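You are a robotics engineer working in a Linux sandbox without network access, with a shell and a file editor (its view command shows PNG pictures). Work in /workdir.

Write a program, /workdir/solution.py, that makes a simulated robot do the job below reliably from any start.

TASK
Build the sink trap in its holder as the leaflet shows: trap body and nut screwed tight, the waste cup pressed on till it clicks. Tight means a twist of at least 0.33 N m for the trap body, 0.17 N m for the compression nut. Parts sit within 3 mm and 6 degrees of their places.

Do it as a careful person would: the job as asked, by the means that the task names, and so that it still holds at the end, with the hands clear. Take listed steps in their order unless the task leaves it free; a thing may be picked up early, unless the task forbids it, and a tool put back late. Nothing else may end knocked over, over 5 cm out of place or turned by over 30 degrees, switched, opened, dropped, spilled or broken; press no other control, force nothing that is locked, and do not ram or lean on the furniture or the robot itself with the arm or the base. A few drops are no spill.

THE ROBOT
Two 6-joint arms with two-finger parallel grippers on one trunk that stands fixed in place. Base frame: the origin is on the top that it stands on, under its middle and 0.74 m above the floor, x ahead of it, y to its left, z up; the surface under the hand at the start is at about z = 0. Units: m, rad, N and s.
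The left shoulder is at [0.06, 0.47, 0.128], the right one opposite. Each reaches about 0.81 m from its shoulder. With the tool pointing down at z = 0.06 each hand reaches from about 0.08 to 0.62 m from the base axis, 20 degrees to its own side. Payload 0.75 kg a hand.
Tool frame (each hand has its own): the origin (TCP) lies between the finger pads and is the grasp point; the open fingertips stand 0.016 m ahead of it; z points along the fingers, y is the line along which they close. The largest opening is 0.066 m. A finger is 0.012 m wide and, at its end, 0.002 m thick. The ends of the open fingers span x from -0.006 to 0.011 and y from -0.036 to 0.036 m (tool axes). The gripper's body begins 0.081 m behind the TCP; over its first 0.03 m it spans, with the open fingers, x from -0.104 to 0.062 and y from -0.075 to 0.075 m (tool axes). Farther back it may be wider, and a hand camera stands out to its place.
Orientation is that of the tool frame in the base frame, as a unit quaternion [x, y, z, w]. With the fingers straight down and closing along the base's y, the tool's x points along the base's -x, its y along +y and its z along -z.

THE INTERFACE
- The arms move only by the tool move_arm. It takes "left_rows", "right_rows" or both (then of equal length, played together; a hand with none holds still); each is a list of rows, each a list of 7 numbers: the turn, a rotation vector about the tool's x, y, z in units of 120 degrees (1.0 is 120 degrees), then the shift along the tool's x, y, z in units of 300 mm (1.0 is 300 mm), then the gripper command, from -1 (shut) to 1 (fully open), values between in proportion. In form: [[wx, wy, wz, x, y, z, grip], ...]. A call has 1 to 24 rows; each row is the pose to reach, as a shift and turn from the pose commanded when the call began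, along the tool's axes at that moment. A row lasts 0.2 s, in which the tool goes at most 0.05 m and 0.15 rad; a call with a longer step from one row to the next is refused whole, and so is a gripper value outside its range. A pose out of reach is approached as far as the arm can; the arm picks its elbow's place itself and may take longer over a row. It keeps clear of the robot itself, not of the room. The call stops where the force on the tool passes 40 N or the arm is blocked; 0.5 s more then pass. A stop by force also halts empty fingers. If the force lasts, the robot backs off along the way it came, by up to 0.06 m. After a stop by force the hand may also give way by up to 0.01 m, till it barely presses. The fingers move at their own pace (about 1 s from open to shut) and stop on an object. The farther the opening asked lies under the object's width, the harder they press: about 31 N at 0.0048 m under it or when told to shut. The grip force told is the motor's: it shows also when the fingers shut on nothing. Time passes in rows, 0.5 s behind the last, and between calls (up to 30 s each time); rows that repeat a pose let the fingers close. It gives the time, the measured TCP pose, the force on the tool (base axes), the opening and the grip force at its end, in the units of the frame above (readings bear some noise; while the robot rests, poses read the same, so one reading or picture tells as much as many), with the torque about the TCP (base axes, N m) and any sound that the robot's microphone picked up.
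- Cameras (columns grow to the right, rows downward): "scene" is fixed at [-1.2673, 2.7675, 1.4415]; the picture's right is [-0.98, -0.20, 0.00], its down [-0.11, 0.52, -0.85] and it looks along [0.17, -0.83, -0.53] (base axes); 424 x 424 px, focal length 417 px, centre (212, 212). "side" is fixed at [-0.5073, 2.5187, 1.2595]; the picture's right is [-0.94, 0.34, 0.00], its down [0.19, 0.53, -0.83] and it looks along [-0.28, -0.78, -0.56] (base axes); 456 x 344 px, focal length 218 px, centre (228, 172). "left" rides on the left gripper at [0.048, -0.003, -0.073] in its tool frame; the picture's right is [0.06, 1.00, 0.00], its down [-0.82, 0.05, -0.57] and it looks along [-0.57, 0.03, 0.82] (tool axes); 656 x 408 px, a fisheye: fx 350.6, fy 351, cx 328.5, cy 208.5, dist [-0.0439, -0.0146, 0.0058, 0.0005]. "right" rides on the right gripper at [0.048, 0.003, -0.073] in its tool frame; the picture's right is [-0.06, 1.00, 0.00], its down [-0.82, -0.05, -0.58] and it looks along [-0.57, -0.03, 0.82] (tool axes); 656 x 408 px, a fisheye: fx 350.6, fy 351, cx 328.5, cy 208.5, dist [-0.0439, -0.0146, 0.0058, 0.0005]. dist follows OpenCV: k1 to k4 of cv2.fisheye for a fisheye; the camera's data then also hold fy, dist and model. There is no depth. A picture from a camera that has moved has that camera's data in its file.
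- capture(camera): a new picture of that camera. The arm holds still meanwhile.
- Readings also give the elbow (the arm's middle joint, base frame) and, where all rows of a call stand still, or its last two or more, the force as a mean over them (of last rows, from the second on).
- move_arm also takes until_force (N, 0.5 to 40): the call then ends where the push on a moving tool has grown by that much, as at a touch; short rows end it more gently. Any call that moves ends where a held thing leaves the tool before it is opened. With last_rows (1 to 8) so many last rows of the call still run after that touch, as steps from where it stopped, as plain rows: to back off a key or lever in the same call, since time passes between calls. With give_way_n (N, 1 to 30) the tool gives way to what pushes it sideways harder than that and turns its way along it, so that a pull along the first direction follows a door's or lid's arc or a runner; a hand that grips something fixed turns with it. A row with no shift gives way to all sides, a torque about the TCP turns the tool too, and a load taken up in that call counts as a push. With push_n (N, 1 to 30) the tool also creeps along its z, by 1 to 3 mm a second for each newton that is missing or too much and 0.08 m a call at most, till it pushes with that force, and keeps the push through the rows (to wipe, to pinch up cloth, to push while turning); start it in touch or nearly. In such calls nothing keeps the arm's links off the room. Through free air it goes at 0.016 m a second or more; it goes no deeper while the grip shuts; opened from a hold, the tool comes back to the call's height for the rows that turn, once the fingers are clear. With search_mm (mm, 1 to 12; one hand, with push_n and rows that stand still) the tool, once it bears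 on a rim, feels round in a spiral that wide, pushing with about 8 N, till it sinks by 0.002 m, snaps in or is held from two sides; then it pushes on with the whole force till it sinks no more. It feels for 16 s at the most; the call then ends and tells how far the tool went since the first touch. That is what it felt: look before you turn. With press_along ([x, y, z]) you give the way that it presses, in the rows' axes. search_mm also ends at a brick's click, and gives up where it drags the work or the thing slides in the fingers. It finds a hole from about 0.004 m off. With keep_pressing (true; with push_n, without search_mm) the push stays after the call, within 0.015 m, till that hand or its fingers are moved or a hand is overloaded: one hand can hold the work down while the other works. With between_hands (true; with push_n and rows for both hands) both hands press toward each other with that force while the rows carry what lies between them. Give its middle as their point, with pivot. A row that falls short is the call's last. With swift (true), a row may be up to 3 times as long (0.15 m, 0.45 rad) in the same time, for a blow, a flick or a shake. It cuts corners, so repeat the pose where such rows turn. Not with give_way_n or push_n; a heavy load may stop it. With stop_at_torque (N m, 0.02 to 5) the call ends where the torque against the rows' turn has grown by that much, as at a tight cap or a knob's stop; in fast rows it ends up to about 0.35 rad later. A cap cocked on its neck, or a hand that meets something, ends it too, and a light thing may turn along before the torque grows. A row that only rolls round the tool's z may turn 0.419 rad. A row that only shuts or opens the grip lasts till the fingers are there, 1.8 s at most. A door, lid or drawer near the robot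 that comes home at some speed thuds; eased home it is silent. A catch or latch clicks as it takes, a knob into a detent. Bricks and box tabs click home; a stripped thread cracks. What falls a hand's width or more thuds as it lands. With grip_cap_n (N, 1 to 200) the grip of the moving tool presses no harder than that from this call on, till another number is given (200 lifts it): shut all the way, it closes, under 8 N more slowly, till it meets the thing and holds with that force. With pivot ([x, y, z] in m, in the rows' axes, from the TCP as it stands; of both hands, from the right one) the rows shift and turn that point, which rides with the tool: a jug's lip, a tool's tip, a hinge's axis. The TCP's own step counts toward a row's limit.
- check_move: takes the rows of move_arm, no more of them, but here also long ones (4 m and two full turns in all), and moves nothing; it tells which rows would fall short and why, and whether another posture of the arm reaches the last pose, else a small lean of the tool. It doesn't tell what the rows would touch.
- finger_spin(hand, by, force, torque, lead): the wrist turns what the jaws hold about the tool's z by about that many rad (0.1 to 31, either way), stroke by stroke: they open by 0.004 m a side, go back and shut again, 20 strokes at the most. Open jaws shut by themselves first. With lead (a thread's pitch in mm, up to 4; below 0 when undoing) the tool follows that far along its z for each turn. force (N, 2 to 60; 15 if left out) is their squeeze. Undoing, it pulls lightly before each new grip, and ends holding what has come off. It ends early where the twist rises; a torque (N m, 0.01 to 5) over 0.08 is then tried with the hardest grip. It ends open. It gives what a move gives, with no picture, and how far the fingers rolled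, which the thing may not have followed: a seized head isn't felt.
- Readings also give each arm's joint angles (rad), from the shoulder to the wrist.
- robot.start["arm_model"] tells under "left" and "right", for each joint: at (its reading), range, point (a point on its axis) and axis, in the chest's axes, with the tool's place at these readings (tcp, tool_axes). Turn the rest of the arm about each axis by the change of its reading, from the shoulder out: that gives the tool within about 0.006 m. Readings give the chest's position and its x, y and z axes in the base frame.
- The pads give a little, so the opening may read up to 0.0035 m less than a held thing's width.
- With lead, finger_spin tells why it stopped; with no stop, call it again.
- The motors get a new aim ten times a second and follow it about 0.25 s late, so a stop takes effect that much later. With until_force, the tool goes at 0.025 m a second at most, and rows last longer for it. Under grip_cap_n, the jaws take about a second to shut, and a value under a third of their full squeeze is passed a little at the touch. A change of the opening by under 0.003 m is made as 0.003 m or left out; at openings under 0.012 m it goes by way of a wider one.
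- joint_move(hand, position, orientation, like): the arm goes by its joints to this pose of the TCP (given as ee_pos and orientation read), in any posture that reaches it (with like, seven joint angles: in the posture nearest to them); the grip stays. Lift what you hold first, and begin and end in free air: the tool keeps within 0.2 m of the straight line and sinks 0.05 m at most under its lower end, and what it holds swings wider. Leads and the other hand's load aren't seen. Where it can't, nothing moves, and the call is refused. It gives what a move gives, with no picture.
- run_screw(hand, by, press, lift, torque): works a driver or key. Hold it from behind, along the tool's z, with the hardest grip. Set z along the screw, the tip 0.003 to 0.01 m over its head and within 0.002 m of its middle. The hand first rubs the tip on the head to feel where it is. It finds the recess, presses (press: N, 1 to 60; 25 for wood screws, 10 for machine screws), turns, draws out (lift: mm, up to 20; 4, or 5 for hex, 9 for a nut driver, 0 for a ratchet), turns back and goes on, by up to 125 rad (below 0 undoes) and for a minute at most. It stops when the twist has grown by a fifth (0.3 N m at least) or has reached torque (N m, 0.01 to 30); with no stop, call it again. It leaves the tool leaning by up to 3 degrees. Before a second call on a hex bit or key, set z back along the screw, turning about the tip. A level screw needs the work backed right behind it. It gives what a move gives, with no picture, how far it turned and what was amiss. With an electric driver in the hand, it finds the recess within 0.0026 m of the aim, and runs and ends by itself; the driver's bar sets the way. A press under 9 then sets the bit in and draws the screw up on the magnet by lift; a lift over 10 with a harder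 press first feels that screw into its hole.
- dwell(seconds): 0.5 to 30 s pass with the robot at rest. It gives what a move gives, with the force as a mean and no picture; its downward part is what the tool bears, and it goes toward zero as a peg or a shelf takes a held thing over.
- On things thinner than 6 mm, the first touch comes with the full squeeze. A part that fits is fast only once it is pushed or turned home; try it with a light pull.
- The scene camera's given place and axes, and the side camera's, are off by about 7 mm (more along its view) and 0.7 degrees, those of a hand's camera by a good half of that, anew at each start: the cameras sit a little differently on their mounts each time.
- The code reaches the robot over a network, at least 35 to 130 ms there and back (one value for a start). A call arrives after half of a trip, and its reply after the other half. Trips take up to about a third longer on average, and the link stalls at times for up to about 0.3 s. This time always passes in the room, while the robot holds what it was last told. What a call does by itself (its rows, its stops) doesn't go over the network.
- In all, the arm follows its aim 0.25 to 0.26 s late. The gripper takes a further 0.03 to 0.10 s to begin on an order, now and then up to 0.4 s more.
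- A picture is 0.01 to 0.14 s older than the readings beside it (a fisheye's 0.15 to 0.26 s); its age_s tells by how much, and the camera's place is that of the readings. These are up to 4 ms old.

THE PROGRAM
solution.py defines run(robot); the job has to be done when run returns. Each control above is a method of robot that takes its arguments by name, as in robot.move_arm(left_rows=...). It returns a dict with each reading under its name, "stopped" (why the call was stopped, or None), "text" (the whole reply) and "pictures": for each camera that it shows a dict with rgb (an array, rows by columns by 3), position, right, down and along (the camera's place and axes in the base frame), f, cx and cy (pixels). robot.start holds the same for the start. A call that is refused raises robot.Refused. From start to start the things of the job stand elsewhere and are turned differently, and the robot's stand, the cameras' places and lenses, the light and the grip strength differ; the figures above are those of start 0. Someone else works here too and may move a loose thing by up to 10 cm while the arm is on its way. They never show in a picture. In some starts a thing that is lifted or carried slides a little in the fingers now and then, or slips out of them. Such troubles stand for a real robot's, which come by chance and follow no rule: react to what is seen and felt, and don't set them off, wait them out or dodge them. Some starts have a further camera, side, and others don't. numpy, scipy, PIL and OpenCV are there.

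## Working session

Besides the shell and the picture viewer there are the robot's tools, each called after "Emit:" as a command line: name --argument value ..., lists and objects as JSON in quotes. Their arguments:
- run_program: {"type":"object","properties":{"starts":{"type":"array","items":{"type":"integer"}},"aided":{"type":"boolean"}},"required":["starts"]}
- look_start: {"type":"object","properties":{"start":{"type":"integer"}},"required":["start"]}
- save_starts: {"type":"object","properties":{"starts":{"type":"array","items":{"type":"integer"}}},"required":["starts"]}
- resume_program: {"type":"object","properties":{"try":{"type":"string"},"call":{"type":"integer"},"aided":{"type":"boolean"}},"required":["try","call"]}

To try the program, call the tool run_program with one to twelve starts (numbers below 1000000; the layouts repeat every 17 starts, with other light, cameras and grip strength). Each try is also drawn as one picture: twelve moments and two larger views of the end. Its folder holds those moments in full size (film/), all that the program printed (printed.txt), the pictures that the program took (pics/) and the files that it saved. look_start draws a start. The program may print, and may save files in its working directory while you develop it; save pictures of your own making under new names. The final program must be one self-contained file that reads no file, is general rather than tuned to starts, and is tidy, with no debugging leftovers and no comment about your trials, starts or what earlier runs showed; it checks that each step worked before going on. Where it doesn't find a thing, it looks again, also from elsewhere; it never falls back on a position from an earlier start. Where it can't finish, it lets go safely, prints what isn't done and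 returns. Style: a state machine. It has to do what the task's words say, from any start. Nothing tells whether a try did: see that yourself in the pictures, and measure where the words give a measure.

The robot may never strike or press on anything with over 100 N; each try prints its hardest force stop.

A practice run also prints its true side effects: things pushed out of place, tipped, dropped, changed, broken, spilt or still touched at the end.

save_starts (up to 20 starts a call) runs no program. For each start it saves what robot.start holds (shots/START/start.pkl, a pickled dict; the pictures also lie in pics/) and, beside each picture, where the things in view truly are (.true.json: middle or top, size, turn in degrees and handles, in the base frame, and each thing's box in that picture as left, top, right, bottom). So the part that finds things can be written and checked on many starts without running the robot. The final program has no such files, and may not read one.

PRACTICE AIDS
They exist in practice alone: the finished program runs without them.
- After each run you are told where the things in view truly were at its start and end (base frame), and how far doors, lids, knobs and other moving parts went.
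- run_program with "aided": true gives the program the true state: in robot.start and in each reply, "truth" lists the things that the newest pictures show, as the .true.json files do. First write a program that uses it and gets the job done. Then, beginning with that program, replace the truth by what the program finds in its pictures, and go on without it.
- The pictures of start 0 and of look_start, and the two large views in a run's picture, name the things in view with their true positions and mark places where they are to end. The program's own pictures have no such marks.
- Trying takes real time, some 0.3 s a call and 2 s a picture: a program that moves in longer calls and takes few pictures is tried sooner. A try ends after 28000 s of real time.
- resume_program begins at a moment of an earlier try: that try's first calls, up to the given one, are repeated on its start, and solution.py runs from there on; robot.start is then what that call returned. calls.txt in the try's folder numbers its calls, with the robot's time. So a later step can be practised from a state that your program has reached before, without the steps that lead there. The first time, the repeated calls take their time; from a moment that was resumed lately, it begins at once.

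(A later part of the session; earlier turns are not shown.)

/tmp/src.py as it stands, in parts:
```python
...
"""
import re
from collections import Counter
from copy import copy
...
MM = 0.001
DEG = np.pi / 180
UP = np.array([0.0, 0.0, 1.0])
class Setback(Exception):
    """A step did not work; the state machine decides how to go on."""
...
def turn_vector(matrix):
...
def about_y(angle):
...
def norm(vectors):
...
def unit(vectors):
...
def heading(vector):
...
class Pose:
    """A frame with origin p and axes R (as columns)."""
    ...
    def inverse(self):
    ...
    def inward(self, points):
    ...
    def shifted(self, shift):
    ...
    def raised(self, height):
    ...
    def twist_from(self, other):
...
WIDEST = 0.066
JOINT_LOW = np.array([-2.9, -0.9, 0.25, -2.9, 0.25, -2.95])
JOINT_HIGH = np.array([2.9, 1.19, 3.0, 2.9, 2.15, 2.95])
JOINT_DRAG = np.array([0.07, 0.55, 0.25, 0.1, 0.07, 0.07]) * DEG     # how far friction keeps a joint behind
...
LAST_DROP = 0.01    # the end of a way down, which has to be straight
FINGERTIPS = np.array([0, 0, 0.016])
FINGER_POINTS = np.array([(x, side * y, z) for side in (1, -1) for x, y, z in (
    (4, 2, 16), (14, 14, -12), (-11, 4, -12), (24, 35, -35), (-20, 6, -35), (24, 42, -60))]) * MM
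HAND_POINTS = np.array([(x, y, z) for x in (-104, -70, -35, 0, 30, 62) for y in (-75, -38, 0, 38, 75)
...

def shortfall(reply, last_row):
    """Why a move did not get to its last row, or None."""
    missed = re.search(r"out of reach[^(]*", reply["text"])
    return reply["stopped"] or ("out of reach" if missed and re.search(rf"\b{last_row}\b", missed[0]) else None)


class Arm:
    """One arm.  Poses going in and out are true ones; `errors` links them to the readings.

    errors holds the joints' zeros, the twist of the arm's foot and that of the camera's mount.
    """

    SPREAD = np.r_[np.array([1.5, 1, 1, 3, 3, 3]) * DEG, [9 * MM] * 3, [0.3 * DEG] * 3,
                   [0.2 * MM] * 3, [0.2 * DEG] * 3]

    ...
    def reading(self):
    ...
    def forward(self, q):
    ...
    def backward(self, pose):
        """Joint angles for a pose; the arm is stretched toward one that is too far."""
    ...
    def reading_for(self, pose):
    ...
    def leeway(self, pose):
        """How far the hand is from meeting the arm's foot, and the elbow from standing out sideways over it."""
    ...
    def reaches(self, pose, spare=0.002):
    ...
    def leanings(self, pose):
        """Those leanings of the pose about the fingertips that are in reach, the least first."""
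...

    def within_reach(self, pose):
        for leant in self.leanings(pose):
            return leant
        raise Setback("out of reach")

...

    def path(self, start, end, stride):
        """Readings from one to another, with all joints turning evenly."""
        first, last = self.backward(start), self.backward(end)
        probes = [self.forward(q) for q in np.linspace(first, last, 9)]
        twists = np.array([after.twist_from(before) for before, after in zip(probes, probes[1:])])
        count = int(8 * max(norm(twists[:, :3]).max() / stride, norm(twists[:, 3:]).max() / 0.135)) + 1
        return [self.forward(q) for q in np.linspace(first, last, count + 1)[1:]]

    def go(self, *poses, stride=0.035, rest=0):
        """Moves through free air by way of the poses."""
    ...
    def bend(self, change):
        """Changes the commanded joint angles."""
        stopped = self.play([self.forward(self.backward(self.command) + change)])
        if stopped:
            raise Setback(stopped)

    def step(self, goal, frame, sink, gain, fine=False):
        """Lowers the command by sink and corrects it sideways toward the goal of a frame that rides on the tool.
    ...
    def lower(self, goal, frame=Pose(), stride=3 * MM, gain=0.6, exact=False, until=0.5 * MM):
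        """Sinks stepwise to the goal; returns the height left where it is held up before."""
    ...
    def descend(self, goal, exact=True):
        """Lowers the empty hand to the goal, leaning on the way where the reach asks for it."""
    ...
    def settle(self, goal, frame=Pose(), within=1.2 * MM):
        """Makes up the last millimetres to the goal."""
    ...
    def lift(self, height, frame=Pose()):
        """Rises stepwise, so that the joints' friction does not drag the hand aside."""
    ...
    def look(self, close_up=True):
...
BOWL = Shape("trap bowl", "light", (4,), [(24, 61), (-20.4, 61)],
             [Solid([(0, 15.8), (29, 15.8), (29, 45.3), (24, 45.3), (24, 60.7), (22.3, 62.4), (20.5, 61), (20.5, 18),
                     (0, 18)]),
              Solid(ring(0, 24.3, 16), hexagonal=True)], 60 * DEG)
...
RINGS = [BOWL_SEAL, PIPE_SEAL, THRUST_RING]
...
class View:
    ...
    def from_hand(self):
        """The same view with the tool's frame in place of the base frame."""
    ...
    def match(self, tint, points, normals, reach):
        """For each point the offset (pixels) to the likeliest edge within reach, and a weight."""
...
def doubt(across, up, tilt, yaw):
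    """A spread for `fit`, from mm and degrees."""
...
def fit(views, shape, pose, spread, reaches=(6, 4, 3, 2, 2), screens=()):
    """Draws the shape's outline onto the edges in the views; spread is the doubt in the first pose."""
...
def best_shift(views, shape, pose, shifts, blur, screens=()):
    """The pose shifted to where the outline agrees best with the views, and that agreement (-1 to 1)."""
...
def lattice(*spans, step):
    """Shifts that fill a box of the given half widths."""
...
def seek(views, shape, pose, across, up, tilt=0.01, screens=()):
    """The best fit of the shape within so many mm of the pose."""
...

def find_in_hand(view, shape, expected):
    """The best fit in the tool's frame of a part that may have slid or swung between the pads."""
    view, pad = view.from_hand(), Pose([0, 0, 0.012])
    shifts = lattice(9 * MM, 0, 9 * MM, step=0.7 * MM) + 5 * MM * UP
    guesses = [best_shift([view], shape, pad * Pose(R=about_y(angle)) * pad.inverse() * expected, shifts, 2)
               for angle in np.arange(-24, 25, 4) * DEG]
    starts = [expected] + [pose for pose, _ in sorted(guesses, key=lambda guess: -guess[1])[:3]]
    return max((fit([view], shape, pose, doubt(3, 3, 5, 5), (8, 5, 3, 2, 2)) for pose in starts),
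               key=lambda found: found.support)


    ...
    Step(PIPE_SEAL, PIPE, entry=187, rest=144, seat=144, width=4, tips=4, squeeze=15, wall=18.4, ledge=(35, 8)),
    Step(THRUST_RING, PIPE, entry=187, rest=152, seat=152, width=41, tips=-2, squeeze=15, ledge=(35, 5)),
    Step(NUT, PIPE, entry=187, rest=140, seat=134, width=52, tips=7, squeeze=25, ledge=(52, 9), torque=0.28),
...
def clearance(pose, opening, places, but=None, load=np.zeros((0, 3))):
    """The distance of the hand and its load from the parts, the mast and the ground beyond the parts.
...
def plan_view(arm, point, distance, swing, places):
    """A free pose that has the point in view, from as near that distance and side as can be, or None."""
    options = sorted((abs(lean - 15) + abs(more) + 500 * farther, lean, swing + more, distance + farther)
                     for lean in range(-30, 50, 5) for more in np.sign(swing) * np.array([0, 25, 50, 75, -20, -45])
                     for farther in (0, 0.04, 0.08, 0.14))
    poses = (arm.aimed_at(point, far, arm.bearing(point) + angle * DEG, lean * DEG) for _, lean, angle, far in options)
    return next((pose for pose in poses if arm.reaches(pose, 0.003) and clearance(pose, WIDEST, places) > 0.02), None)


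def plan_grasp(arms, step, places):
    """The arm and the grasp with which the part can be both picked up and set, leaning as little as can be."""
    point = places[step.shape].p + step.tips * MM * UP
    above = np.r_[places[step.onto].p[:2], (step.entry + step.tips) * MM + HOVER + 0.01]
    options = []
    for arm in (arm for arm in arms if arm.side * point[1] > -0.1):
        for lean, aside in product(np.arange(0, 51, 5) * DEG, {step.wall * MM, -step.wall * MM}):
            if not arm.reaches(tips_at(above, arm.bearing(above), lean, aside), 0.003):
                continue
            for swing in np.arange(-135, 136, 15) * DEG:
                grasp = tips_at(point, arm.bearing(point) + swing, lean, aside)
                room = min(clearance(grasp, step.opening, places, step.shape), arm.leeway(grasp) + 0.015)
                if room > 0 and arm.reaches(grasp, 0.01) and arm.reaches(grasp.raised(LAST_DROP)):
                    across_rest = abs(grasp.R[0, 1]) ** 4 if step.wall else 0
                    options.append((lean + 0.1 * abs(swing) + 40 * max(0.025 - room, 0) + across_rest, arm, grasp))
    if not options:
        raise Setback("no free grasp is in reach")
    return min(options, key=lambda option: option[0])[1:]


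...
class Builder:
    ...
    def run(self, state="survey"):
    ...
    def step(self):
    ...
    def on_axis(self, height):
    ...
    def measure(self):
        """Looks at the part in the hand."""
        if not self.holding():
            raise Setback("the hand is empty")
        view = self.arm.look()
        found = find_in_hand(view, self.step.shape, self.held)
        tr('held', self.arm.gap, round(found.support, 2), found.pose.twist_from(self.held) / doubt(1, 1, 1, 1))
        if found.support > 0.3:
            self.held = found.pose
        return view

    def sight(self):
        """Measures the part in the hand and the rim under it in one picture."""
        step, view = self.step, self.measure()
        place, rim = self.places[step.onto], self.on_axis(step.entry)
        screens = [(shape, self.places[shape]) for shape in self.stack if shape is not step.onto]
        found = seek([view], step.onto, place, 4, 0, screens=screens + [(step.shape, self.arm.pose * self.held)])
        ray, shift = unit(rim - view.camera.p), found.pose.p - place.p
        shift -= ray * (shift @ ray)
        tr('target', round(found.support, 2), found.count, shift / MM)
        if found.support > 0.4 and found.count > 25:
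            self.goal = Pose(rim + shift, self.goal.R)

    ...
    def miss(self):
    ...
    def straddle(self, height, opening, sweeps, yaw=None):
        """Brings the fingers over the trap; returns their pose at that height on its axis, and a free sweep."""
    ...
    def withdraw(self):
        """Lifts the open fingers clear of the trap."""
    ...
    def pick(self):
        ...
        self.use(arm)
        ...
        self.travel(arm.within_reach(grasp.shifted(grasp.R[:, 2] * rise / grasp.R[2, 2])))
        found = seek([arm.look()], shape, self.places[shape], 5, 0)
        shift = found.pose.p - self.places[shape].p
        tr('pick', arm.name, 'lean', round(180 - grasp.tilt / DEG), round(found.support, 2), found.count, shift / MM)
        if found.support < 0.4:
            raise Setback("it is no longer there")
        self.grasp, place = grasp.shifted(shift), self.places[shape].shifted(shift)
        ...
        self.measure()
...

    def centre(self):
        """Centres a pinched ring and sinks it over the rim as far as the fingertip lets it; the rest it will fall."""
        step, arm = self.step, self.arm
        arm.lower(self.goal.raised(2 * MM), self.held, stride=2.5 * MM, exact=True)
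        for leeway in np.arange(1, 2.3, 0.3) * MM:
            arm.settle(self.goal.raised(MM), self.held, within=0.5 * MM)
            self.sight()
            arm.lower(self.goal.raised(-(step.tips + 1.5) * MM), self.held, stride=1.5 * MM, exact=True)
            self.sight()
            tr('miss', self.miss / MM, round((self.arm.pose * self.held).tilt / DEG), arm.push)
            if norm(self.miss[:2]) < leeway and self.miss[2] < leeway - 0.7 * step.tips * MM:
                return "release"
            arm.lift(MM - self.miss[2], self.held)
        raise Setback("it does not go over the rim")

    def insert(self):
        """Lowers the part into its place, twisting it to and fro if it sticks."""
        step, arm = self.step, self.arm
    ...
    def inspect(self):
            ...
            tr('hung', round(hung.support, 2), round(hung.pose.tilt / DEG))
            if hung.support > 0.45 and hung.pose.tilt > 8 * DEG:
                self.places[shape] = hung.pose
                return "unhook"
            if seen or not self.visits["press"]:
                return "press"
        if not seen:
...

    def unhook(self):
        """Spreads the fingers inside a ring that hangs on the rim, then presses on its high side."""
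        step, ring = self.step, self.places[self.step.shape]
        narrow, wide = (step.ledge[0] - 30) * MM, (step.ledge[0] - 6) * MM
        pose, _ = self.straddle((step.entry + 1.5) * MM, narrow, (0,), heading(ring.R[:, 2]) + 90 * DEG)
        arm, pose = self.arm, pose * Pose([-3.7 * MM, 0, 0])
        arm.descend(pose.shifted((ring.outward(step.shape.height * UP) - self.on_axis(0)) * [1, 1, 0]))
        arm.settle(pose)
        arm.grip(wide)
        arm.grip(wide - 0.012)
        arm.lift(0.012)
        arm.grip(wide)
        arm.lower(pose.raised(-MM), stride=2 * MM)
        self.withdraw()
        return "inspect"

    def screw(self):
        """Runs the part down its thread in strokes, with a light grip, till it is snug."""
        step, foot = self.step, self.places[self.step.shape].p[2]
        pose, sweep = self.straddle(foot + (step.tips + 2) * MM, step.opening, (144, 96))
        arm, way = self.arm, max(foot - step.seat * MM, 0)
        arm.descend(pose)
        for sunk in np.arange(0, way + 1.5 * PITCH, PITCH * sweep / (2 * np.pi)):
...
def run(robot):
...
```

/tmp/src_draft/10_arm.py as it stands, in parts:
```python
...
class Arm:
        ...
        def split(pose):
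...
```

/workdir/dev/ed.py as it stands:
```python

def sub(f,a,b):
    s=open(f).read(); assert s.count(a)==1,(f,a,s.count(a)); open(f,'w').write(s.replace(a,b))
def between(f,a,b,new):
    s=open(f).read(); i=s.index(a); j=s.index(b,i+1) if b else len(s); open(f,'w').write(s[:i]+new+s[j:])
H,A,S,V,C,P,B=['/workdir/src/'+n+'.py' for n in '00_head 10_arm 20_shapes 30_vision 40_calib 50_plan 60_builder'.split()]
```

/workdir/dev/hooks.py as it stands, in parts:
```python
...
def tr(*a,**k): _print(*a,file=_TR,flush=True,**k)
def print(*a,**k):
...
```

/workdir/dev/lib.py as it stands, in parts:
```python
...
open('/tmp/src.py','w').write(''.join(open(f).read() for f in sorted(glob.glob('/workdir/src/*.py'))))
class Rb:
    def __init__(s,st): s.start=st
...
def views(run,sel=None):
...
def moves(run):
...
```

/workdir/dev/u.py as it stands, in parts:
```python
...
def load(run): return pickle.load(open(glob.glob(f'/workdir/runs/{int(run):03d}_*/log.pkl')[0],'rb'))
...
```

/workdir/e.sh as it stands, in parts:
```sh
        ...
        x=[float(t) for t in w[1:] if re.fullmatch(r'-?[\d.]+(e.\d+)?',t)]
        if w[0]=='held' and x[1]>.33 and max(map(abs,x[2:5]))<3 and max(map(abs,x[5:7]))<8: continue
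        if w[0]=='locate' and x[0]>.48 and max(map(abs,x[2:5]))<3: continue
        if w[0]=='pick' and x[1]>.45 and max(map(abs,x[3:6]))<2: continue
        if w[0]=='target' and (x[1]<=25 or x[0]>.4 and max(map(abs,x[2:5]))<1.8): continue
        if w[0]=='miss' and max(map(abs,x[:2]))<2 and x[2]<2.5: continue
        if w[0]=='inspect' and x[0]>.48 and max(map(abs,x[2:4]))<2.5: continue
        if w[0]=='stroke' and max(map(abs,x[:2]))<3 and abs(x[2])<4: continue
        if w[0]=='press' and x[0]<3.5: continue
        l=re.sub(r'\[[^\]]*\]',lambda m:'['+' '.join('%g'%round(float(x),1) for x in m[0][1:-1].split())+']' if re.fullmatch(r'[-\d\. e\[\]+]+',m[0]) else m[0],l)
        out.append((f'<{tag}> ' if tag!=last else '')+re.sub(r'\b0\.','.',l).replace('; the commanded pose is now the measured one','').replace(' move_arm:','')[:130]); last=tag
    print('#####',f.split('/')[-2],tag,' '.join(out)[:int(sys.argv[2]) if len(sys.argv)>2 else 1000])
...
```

```bash
cd /workdir; cat dev/e4.py | cut -c1-220; python3 - <<'E'
import pickle,glob,collections,re
f=[x for x in glob.glob('/workdir/runs/022_start11/*.pkl') if 'views' not in x and 'moves' not in x]; print(f)
L=pickle.load(open(f[0],'rb'))
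c=collections.Counter(re.sub(r'-?[\d.]+','#',l[3]) for l in L)
for k,n in c.most_common(6): print(n,repr(k[:330]))
print(pickle.load(open('shots/0/start.pkl','rb'))['arm_model']['right']['range'])
E
grep check_move runs/022_start11/calls.txt | sed -n '1p;100p'; cat dev/p1.py
```

```text
def experiment(B,rb):
    arm=B.arms[1]; rng=np.random.default_rng(0); out=[]
    def rows(ps): return [np.r_[turn_vector(s.R)/(120*DEG),s.p/.3,1].tolist() for s in (arm.command.inverse()*p for p in ps)]
    while len(out)<400:
        r=rng.uniform(.08,.26); b=rng.uniform(.4,1.4); p=arm.shoulder*[1,1,0]+[r*np.cos(b),r*np.sin(b),rng.uniform(.02,.25)]
        if len(out)>=300: p=np.array([rng.uniform(.08,.22),rng.uniform(-.15,.05),rng.uniform(.02,.25)]); b=arm.bearing(p)
        pose=Pose(p,hand_axes(b+rng.uniform(-2.4,2.4),rng.uniform(-.4,.8))); q=arm.backward(pose)
        if not(np.all(q>JOINT_LOW) and np.all(q<JOINT_HIGH)) or norm(arm.forward(q).p-p)>1e-3: continue
        rep=rb.r.check_move(right_rows=rows([pose])); out.append((pose.p,pose.R,q,rep['text']))
        if len(out)==1: tr(list(rep))
    pickle.dump(out,open('check.pkl','wb'))
    B.use(arm); home=Pose([.3,-.25,.2],hand_axes(.7,0)); arm.go(home,rest=3); tr(arm.reading.p/MM,arm.command.p/MM)
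    c=arm.command; d=unit((c.p-arm.shoulder)*[1,1,0])
    P=[c.shifted(-d*k*.02).raised(-.012*k) for k in range(1,11)]
    rep=rb.move_arm(right_rows=rows(P)); tr(rep['right_ee_pos'],P[-1].p)
    arm.command=P[-1]
    rep=rb.move_arm(right_rows=rows(P[::-1][1:]+[c]*3)); tr(rep['right_ee_pos'])
['/workdir/runs/022_start11/check.pkl']
344 'every row is in reach'
28 "right hand would fall short: row # (row #: the arm would meet the robot's body; short by # m and # rad; no clear posture reaches the last pose from here)"
14 'right hand would fall short: row # (row #: joint # at its end (# is at the shoulder); short by # m and # rad; another posture of the arm reaches the last pose)'
13 "right hand would fall short: row # (row #: the arm would meet the robot's body; short by # m and # rad; no clear posture reaches the last pose from here; it does with the tool turned by [#, #, #] rad about the base axes)"
1 'right hand would fall short: row # (row #: joint # at its end (# is at the shoulder); short by # m and # rad; no clear posture reaches the last pose from here)'
[[-3.05433, 3.05433], [-1.81514, 1.22173], [0.0, 0.0], [0.03491, 3.10669], [-3.05433, 3.05433], [-1.8326, 2.19911], [-3.05433, 3.05433]]
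572 674.9 s check_move
671 681.0 s check_move
from lib import *
st=pickle.load(open('/workdir/shots/0/start.pkl','rb'))
for s in range(17):
    T=truth(s); B=Builder(Rb(st)); B.places={BY[n]:tfoot(t) for n,t in T.items() if n in BY}
    out=[];t0=time.time()
    for k,step in enumerate(STEPS):
        B.done=k
        if step.shape in B.places:
            p=B.places[step.shape].p; a=min(B.arms,key=lambda a:norm(p-a.shoulder))
            vs=[plan_view(a,p+step.shape.height/2*UP,.18,sw,B.places) for sw in(-28,28)]
            d=''.join('!' if v is None else '+' if norm((v*a.mount).p-p)>.23 else '' for v in vs)
            try:
                arm,g=plan_grasp(B.arms,step,B.places)
                d+='%s%d/%d/%d'%(arm.name[0],round(180-g.tilt/DEG),round(wrap(heading(g.R[:,1])-np.pi/2-arm.bearing(p))/DEG),min(99,clearance(g,step.opening,B.places,step.shape)/MM))
            except Setback as e: d+='NONE'
            if k in(3,7,8,9) or 'NONE' in d or '!' in d: out.append(d)
        B.places[step.shape]=Pose(B.on_axis(step.rest))
        top=B.on_axis(max(step.seat+step.shape.height/MM,step.entry))
        if any(plan_view(arm,top,.17,sw,B.places) is None for sw in(-28,28)): out.append('NOVIEW')
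        if step.torque or step.shape is CUP:
            a,p,sw=plan_stroke(B.arms,B.on_axis(step.rest+step.tips+2),B.places,(192,144,96) if step.torque else (0,)); out.append('[%s%d:%d]'%(a.name[0],round(180-p.tilt/DEG),round(sw/DEG)))
        if step.shape is BODY:
            o=''
            for yaw in range(0,180,15):
                try: a,p,sw=plan_stroke(B.arms,B.on_axis(99),B.places,(45,25),yaw*DEG); o+=a.name[0] if p.tilt>3.13 else a.name[0].upper()
                except Setback: o+='-'
            out.append(o)
    print(s,*out,'%.0fs'%(time.time()-t0))
```

```bash
cd /workdir; grep -h "out of reach, " runs/0[0-3]*/trace.txt | grep -v "can: row [0-9]* (" | sed 's/approached as far as the arm can//; s/move_arm: //' | cut -c1-250 | head -5; cut -c1-330 runs/022_start11/trace.txt | tail -5; cd dev;  python3 - <<'E'
from lib import *
for r,ns in (('036_start100',(624,626,629)),('036_start106',(669,))):
  m=moves(r)
  for i in range(len(m['n'])):
    if m['n'][i] in ns: print(m['n'][i],m['rows'][i],(m['qc'][i]/DEG).round(),(m['q'][i]/DEG).round())
E
```

```text
['stopped', 'text', 'right hand would fall short', 'truth', 'pictures']
[ 298.9 -251.6  194.9] [ 297.56 -252.2   199.29]
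   #573 move_arm: right hand out of reach, approached as far as the arm can: row 10 (row 10: the arm would meet the robot's body; short by 0.006 m and 0.0 rad)
[0.1556, -0.3851, 0.0807] [ 0.15 -0.39  0.08]
[0.3017, -0.251, 0.1998]
624 20 [ 74. -22. 150. -23.  67. 121.] [ 72. -23. 146. -21.  74. 117.]
626 1 [ 72. -23. 146. -21.  74. 117.] [ 72. -23. 146. -21.  74. 117.]
629 13 [ 38. -26. 143.   8.  81.  16.] [ 37. -26. 142.   8.  81.  15.]
669 21 [ 63. -24. 143.   5.  80.  13.] [ 66. -22. 142.   2.  81.  24.]
```

```bash
cd /workdir && python3 - <<'E'
import glob,re,numpy as np,collections
D=collections.defaultdict(list)
for f in sorted(glob.glob('runs/02[1-9]*/trace.txt')+glob.glob('runs/036*/trace.txt')):
    for l in open(f):
        m=re.match(r'== (\d+)(\w+) call (\d+)',l)
        if m: n,tag=m[1],m[2]; continue
        if l.startswith(('target','miss')):
            x=[float(t) for t in l.replace('[',' ').replace(']',' ').split()[1:]]
            if l[0]=='t': t=x
            elif tag=='insert' and n not in '25':
                s=np.array(t[2:4]); used=t[0]>.4 and t[1]>25; true=np.array(x[:2])+s*used
                D[n].append((t[0],t[1],np.hypot(*true),np.hypot(*(true-s))))
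for n in sorted(D):
    a=np.array(D[n]); print(n,len(a),'sup',np.percentile(a[:,0],[0,50]).round(2),'cnt',np.percentile(a[:,1],[0,50,100]),'err w/o',np.percentile(a[:,2],[50,90,100]).round(1),'with',np.percentile(a[:,3],[50,90,100]).round(1))
E
cd dev; cat > q.py <<'E'
from lib import *
R=[]
for v in views('036',lambda d:d['tag'].endswith('pick') and d['B']['held'] is None and d['B']['visits']['pick']<3):
    B=v.B; sh=B.step.shape; p=B.places[sh]; row=[int(v.run[-3:]),B.done,np.percentile(v.picture['rgb'].mean(2)[v.free>0],95)]
    for gain in (1,200/row[2]):
        v.picture=dict(v.picture,rgb=v.picture['rgb']*np.float32(gain))
        row+=[seek([v],sh,p,5,0).support,max(seek([v],sh,p.shifted(d),5,0).support for d in np.array([[.02,0,0],[0,.03,0],[-.04,-.02,0]]))]
    R.append(row)
R=np.array(R); np.set_printoptions(precision=2,suppress=True)
print(R[np.argsort(R[:,3])[:5]]); print(np.percentile(R[:,2:],[0,10,50,90,100],axis=0))
E
python3 q.py
```

```text
0 18 sup [0.59 0.66] cnt [36.  61.5 68. ] err w/o [0.6 1.  1.5] with [0.6 1.  1.5]
1 18 sup [0.61 0.69] cnt [128. 134. 138.] err w/o [1.1 1.5 2.1] with [1.1 1.4 1.8]
3 14 sup [0.14 0.62] cnt [ 8. 56. 75.] err w/o [0.9 1.7 2. ] with [1.1 3.2 4.4]
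4 15 sup [0.41 0.53] cnt [ 35. 146. 221.] err w/o [1.4 3.  3.4] with [1.  2.5 3.8]
6 10 sup [0.35 0.62] cnt [44.  62.5 71. ] err w/o [1.2 2.9 9.3] with [1.2 3.2 8.6]
7 8 sup [0.24 0.64] cnt [13. 32. 46.] err w/o [0.8 1.4 2.1] with [1.3 1.6 1.8]
8 8 sup [0.5 0.7] cnt [19.  36.5 51. ] err w/o [0.5 0.9 1. ] with [0.3 0.6 0.8]
9 8 sup [0.35 0.48] cnt [ 64.   90.5 111. ] err w/o [1.3 2.4 4.4] with [1.  2.3 3.6]
[[106.     7.   139.     0.3    0.12   0.31   0.17]
 [106.     7.   158.     0.31   0.1    0.31   0.12]
 [104.     9.   232.33   0.45   0.12   0.44   0.11]
 [104.     1.   207.     0.47   0.08   0.46   0.08]
 [100.     3.   239.67   0.47   0.12   0.46   0.11]]
[[113.67   0.3    0.04   0.31   0.04]
 [137.27   0.49   0.07   0.48   0.07]
 [195.33   0.64   0.12   0.65   0.11]
 [235.     0.75   0.2    0.75   0.2 ]
 [255.     0.81   0.3    0.82   0.28]]
```

```bash
cd /workdir/dev && python3 - <<'E'
from ed import *
# arm
sub(A,"0.25, -2.9, 0.25, -2.95])","0.25, -2.9, 0.25, -2.85])")
sub(A,"2.9, 2.15, 2.95])","2.9, 2.05, 2.85])")
between(A,"def shortfall(","class Arm:","")
sub(H,"import re\n","")
between(A,"    def within_reach(","    def path(",'''    def confirms(self, pose):
        """Asks the robot about a pose near the arm's own foot, with a little to spare."""
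        if self.leeway(pose) > 0.04:
            return True
        nearer = self.reading_for(pose.shifted(0.006 * unit(self.shoulder - pose.p)))
        return "body" not in self.robot.check_move(**self.rows([nearer]))["text"]

    def within_reach(self, pose):
        for leant in filter(self.confirms, self.leanings(pose)):
            return leant
        raise Setback("out of reach")

    def rows(self, commands):
        steps = [self.command.inverse() * command for command in commands]
        grip = np.clip(2 * self.opening / WIDEST - 1, -1, 1)
        return {f"{self.name}_rows": [np.r_[turn_vector(step.R) / (120 * DEG), step.p / 0.3, grip].tolist()
                                      for step in steps]}

    def play(self, commands, **options):
        """Runs commanded poses as rows; returns why the arm stopped, or None."""
        for first in range(0, len(commands), 24):
            batch = commands[first:first + 24]
            self.reply = self.robot.move_arm(**self.rows(batch), **options)
            text, short = self.reply["text"], self.reading.twist_from(batch[-1])
            self.clicks += "snap" in text or "click" in text
            if self.reply["stopped"] or ("out of reach" in text and norm(short[:3]) + 0.1 * norm(short[3:]) > 0.02):
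                self.command, self.drag = self.reading, np.zeros(6)
                return self.reply["stopped"] or "out of reach"
            for change in np.diff([self.backward(command) for command in [self.command] + batch], axis=0):
                self.drag = np.clip(self.drag + change, -JOINT_DRAG, JOINT_DRAG)
            self.command = batch[-1]
        return None

''')
sub(A,"self.play([self.forward(self.backward(self.command) + change)])","self.play(self.path(self.command, self.forward(self.backward(self.command) + change), 0.035))")
sub(A,"FINGERTIPS = np.array([0, 0, 0.016])\n","FINGERTIPS = np.array([0, 0, 0.016])\nTIP_CORNERS = np.array([(-1.2, 0, 15.9), (8.6, 0, 15.9)]) * MM\n")
# plan
sub(P,"entry=187, rest=152, seat=152, width=41, tips=-2","entry=187, rest=179, seat=152, width=41, tips=-1")
sub(P,"""    return next((pose for pose in poses if arm.reaches(pose, 0.003) and clearance(pose, WIDEST, places) > 0.02), None)
""","""    free = (pose for pose in poses if arm.reaches(pose, 0.003) and clearance(pose, WIDEST, places) > 0.02)
    return next(filter(arm.confirms, free), None)
""")
sub(P,"abs(grasp.R[0, 1]) ** 4 if step.wall else 0","3 * abs(grasp.R[0, 1]) ** 4 if step.shape in RINGS else 0")
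sub(P,"""    if not options:
        raise Setback("no free grasp is in reach")
    return min(options, key=lambda option: option[0])[1:]
""","""    for _, arm, grasp in sorted(options, key=lambda option: option[0]):
        if arm.confirms(grasp) and arm.confirms(grasp.raised(LAST_DROP)):
            return arm, grasp
    raise Setback("no free grasp is in reach")
""")
# vision
between(V,"def find_in_hand(",None,'''def find_in_hand(view, shape, expected, screens):
    """The best fit in the tool's frame of a part that may have slid or swung between the pads."""
    view, pad = view.from_hand(), Pose([0, 0, 0.012])
    shifts = lattice(9 * MM, 0, 9 * MM, step=0.7 * MM) + 5 * MM * UP
    guesses = [best_shift([view], shape, pad * Pose(R=about_y(angle)) * pad.inverse() * expected, shifts, 2, screens)
               for angle in np.linspace(-1, 1, 13) * (48 if shape in RINGS else 24) * DEG]
    starts = [expected] + [pose for pose, _ in sorted(guesses, key=lambda guess: -guess[1])[:3]]
    fits = [fit([view], shape, pose, doubt(3, 3, 5, 5), (8, 5, 3, 2, 2), screens) for pose in starts]
    return max(fits, key=lambda found: found.support + 0.08 * (found is fits[0]))
''')
# builder
sub(B,"""        view = self.arm.look()
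        found = find_in_hand(view, self.step.shape, self.held)
""","""        view, hand = self.arm.look(), self.arm.pose.inverse()
        found = find_in_hand(view, self.step.shape, self.held, [(shape, hand * self.places[shape]) for shape in self.stack])
""")
sub(B,"        if found.support > 0.3:\n            self.held","        if found.support > 0.35 and found.count > 20:\n            self.held")
sub(B,"found.support > 0.4 and found.count > 25","found.support > 0.5 and found.count > 45")
sub(B,"""        found = seek([arm.look()], shape, self.places[shape], 5, 0)
""","""        views = [arm.look()]
        found = seek(views, shape, self.places[shape], 5, 0)
        if found.support < 0.45:
            found = seek(views, shape, self.places[shape], 8, 6)
""")
sub(B,"""        if found.support < 0.4:
            raise Setback("it is no""","""        if found.support < 0.37:
            raise Setback("it is no""")
between(B,"    def centre(self)","    def insert(self)",'''    def centre(self):
        """Centres a pinched ring on the rim, as low as can be with the fingertips still clear of it."""
        arm = self.arm
        for attempt in range(5):
            depth = self.held.inward(TIP_CORNERS)[:, 2].min()
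            arm.lower(self.goal.raised(2 * MM), self.held, stride=2.5 * MM, exact=True, until=MM)
            arm.settle(self.goal.raised(self.miss[2]), self.held, within=0.5 * MM)
            arm.lower(self.goal.raised(MM - depth), self.held, stride=MM, exact=True, until=MM)
            self.sight()
            spare = arm.pose.outward(TIP_CORNERS)[:, 2].min() - self.goal.p[2]
            tr('miss', self.miss / MM, round(spare / MM, 1), arm.push)
            if norm(self.miss[:2]) < (1 + 0.3 * attempt) * MM and 0.5 * MM < spare < 4 * MM:
                return "release"
            arm.lift(2 * MM - self.miss[2], self.held)
        raise Setback("it does not come over the rim")

''')
sub(B,"""            if hung.support > 0.45 and hung.pose.tilt > 8 * DEG:
                self.places[shape] = hung.pose
                return "unhook"
            if seen or not self.visits["press"]:
""","""            if hung.support > 0.45 and hung.pose.outward(shape.edges[:, 0])[:, 2].max() > (step.entry + 2) * MM:
                self.places[shape] = hung.pose
                return "unhook"
            if seen or hung.support > 0.45 or not self.visits["press"]:
""")
between(B,"    def unhook(self)","    def screw(self)",'''    def unhook(self):
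        """With one fingertip, pushes the high side of a ring that hangs on the rim outward, then presses on it."""
        step, ring = self.step, self.places[self.step.shape]
        outward, neck = -unit(ring.R[:, 2] * [1, 1, 0]), -step.shape.marks[1][0] * MM
        gap = 0.036 if step.onto is BOWL else 0     # astride the catcher's stem
        pose, _ = self.straddle(step.entry * MM, gap, (0,), heading(outward) + 90 * DEG)
        arm, tip = self.arm, Pose(TIP_CORNERS.mean(axis=0) + [0, np.sign(outward @ pose.R[:, 1]) * gap / 2, 0])
        axis = Pose(self.on_axis(step.entry + 1.5 + 5 * abs(pose.R[2, 0])), pose.R)
        inside = (ring.outward(step.shape.height * UP) - axis.p) @ outward + neck * np.cos(ring.tilt) - 0.011
        over = axis.shifted(inside * outward).raised(0.025)
        arm.go(arm.within_reach(over * tip.inverse()))
        arm.descend(axis.shifted(inside * outward) * tip.inverse())
        for radius in np.r_[np.arange(inside, neck - 3 * MM, 4 * MM), neck - 2 * MM, neck - 6 * MM]:
            arm.settle(axis.shifted(radius * outward), tip)
        arm.lift(0.011, tip)
        edge = axis.shifted((neck - 1.3 * MM) * outward)
        arm.settle(edge.raised(0.011), tip, within=0.6 * MM)
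        arm.lower(edge, tip, stride=2 * MM, exact=True)
        self.withdraw()
        return "inspect"

''')
E
sed -i 's/^class Rb:/class Rb:\n    def check_move(s,**k): return {"text":""}/' lib.py; sed -i 's/(192,144,96)/(144,96)/; s/(45,25)/(45,30)/' p1.py; python3 p1.py | cut -c1-130; ls ../runs/036_start104/ck | grep -E "_[25](insp|cent|unho)"; ls ../runs/036_start105/ck | grep -E "_[25](insp|cent)"|head -4
```

```text
0 l0/0/99 [l0:144] llllllllllll r25/-45/25 [l0:144] r30/-30/30 [l0:0] r30/-45/38 1s
1 l5/0/99 [r0:144] lrrrrrrrrlll r0/15/22 [r0:144] +r20/-45/22 [r0:0] r5/-45/27 2s
2 l0/0/99 [l0:144] llllllllllll r35/-45/31 [l0:144] r40/-30/22 [l3:0] r40/-30/31 1s
3 l0/0/99 [l0:144] llllllllllll r20/-75/30 [l0:144] r20/-45/38 [l0:0] r25/-45/25 1s
4 l0/0/99 [l0:144] llrrrrrrllll r20/-90/14 [l0:144] +r5/60/15 [l0:0] +r10/-105/29 2s
5 l0/0/99 [l0:144] llllllllllll r25/-60/29 [l0:144] r25/-30/32 [l0:0] r30/-45/36 1s
6 l0/0/99 [l0:144] llllllllllll r20/-105/18 [l0:144] r25/-30/34 [l0:0] r25/-45/35 2s
7 l0/0/99 [l0:144] llrrrrrrllll r10/-90/28 [l0:144] +r20/-60/27 [l0:0] r15/-60/25 2s
8 l10/0/99 [r1:144] llrrrrrrllll r15/-75/29 [r2:144] +r20/-60/23 [r8:0] r20/-60/26 2s
9 l0/0/99 [l0:144] llllllllllll r25/15/25 [l0:144] r25/-15/27 [l0:0] r30/-30/29 2s
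10 l0/0/99 [l0:144] lllrrrrlllll r10/-105/23 [l0:144] +r20/-60/24 [l0:0] r15/-60/24 2s
11 l0/0/99 [r0:144] rrrrrrrrllll r0/15/8 [r0:144] +r0/60/16 [r0:0] r0/-60/31 2s
12 l5/0/99 [r0:144] lrrrrrrrrlll r0/15/11 [r0:144] r0/60/16 [r0:0] +r5/-105/27 2s
13 l0/0/99 [l0:144] llllllllllll r25/-45/39 [l0:144] r30/-30/26 [l0:0] r30/-30/24 1s
14 l0/0/99 [l0:144] llllllllllll r25/-60/30 [l0:144] r25/-30/30 [l0:0] r30/-45/38 2s
15 l10/0/99 [l2:144] llllllllllll r20/-90/26 [l3:144] +r25/-45/18 [l9:0] r30/-60/28 1s
16 l5/0/99 [r0:144] lrrrrrrrrlll r0/-60/22 [r0:144] +r0/60/16 [r0:0] r5/-45/26 2s
202_2centre.pkl
229_2inspect.pkl
233_2unhook.pkl
271_2inspect.pkl
589_5centre.pkl
678_5inspect.pkl
682_5unhook.pkl
719_5inspect.pkl
723_5unhook.pkl
753_5inspect.pkl
204_2centre.pkl
232_2inspect.pkl
274_2inspect.pkl
317_2inspect.pkl
```

```bash
cd /workdir && ./mk.py from=036_start104:678_5inspect stop=6locate
```

```text
resume /workdir/runs/036_start104/ck/678_5inspect.pkl
```

Emit:
resume_program --try "036_start104" --call 678 --aided true

```text
start 104: the program ran to its end; ended at 815 s after 71 calls; force stops 0; side effects: none; picture: runs/037_start104/film.png
truly, at the start (base frame, m): trap holder middle [0.412, 0.072, 0.02], turned 140.0 degrees; trap bowl middle [0.43, 0.395, 0.035], turned -90.0 degrees; sediment catcher middle [0.43, 0.275, 0.034], turned -90.0 degrees; bowl seal middle [0.345, 0.275, 0.015], turned -90.0 degrees; inlet pipe middle [0.453, -0.15, 0.041], turned -96.0 degrees; pipe seal middle [0.368, -0.141, 0.016], turned -96.0 degrees; thrust ring middle [0.289, -0.132, 0.015], turned -96.0 degrees; strainer basket middle [0.364, -0.251, 0.02], turned -96.0 degrees; trap body middle [0.326, 0.405, 0.038], turned -131.0 degrees;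 compression nut middle [0.26, -0.261, 0.018], turned 118.0 degrees; waste cup middle [0.441, -0.259, 0.024], turned -96.0 degrees; grey parts tray middle [0.355, 0.335, 0.008], turned -90.0 degrees; black parts tray middle [0.366, -0.206, 0.008], turned -96.0 degrees; sink trap leaflet middle [0.649, 0.003, 0.133], turned -91.0 degrees
truly, at the end (base frame, m): trap holder middle [0.412, 0.072, 0.02], turned 139.0 degrees; trap bowl middle [0.412, 0.072, 0.056], turned -161.0 degrees; bowl seal middle [0.411, 0.072, 0.074], turned -119.0 degrees; inlet pipe middle [0.411, 0.072, 0.151], turned -81.0 degrees; pipe seal middle [0.411, 0.071, 0.148], turned -52.0 degrees; thrust ring middle [0.289, -0.132, 0.015], turned -96.0 degrees; strainer basket middle [0.364, -0.251, 0.02], turned -96.0 degrees; trap body middle [0.421, 0.075, 0.11], turned 15.0 degrees; compression nut middle [0.26, -0.261, 0.018], turned 118.0 degrees; waste cup middle [0.441, -0.259, 0.024], turned -96.0 degrees; black parts tray middle [0.366, -0.206, 0.008], turned -96.0 degrees; yellow t-shirt middle [0.448, -0.525, 0.036], its own corners (two of the hem, then the upper outer ends) [[0.413, -0.469, 0.006], [0.427, -0.509, 0.006], [0.398, -0.604, 0.009], [0.541, -0.488, 0.005]], the middle of its top edge [0.494, -0.605, 0.013], 25% lying open; washing basket middle [0.46, -0.518, 0.038], turned -180.0 degrees; grey parts tray middle [0.355, 0.335, 0.008], turned -90.0 degrees; sink trap leaflet middle [0.649, 0.003, 0.133], turned -91.0 degrees
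truly, parts that move: mailer front wall turns from 90 (shut) to 0 (open) degrees: 0 at the start, 0 to 0 on the way, 0 at the end
END 6locate 749
```

```bash
cd /workdir && ./c.sh 037 . inspect; ./mk.py from=036_start105:232_2inspect stop=3locate
```

```text
##### 037_start104
[5] INS678 hung .65 33 UNH682 straddle left 0 0 -2 INS745
[6] LOC749
resume /workdir/runs/036_start105/ck/232_2inspect.pkl
```

Emit:
resume_program --try "036_start105" --call 232 --aided true

```text
start 105: the program ran to its end; ended at 386 s after 92 calls; force stops 0; side effects: none; picture: runs/038_start105/film.png
truly, at the start (base frame, m): trap holder middle [0.193, 0.081, 0.02], turned -179.0 degrees; trap bowl middle [0.353, 0.37, 0.035], turned -95.0 degrees; sediment catcher middle [0.342, 0.251, 0.034], turned -95.0 degrees; bowl seal middle [0.258, 0.258, 0.015], turned -95.0 degrees; inlet pipe middle [0.321, -0.151, 0.041], turned -87.0 degrees; pipe seal middle [0.236, -0.156, 0.016], turned -87.0 degrees; thrust ring middle [0.156, -0.161, 0.015], turned -87.0 degrees; strainer basket middle [0.25, -0.265, 0.02], turned -87.0 degrees; trap body middle [0.222, 0.355, 0.038], turned 69.0 degrees; compression nut middle [0.173, -0.27, 0.018], turned -87.0 degrees; waste cup middle [0.328, -0.261, 0.024], turned -87.0 degrees; sink trap leaflet middle [0.531, 0.103, 0.133], turned -90.0 degrees; grey parts tray middle [0.273, 0.317, 0.008], turned -95.0 degrees; black parts tray middle [0.245, -0.221, 0.008], turned -87.0 degrees
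truly, at the end (base frame, m): trap holder middle [0.193, 0.081, 0.02], turned -179.0 degrees; trap bowl middle [0.194, 0.081, 0.056], turned -59.0 degrees; sediment catcher middle [0.193, 0.081, 0.071], turned -84.0 degrees; bowl seal middle [0.194, 0.08, 0.074], turned 166.0 degrees; inlet pipe middle [0.321, -0.151, 0.041], turned -87.0 degrees; pipe seal middle [0.236, -0.156, 0.016], turned -87.0 degrees; thrust ring middle [0.156, -0.161, 0.015], turned -87.0 degrees; strainer basket middle [0.25, -0.265, 0.02], turned -87.0 degrees; trap body middle [0.308, 0.355, 0.038], turned 58.0 degrees; compression nut middle [0.173, -0.27, 0.018], turned -87.0 degrees; waste cup middle [0.328, -0.261, 0.024], turned -87.0 degrees; yellow t-shirt middle [0.348, -0.525, 0.036], its own corners (two of the hem, then the upper outer ends) [[0.313, -0.47, 0.006], [0.327, -0.509, 0.006], [0.298, -0.604, 0.009], [0.441, -0.488, 0.005]], the middle of its top edge [0.394, -0.605, 0.013], 25% lying open; washing basket middle [0.36, -0.518, 0.038], turned -180.0 degrees; black parts tray middle [0.245, -0.221, 0.008], turned -87.0 degrees; grey parts tray middle [0.273, 0.317, 0.008], turned -95.0 degrees; sink trap leaflet middle [0.531, 0.103, 0.133], turned -90.0 degrees
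END 3locate 324
```

```bash
cd /workdir && ./c.sh 038 . inspect
```

```text
##### 038_start105
[2] INS232 hung .79 17 UNH236 straddle left 0 0 -5 INS290 hung .74 10 PRE294 straddle left 0 0 1 press -.5 [.8 .7 -.5] [1.4 -.8 12.9] INS320
[3] LOC324
```

```bash
cd /workdir && ./mk.py && python3 - <<'E'
import sys; sys.path.insert(0,'dev')
from ed import *
sub('e.sh',"        if w[0]=='held' and","        if w[0]=='held' and tag[1:5]=='inse' and x[1]<.35: continue\n        if w[0]=='inspect' and x[0]>.4 and tag[0] in '17' and max(map(abs,x[2:4]))<2.5: continue\n        if w[0]=='held' and")
sub('e.sh',"x[1]<=25 or","x[1]<=45 or x[0]<=.5 or")
sub('e.sh',"max(map(abs,x[:2]))<3 and abs(x[2])<4","max(map(abs,x[:2]))<4 and abs(x[2])<7")
E
```

```text
(no output)
```

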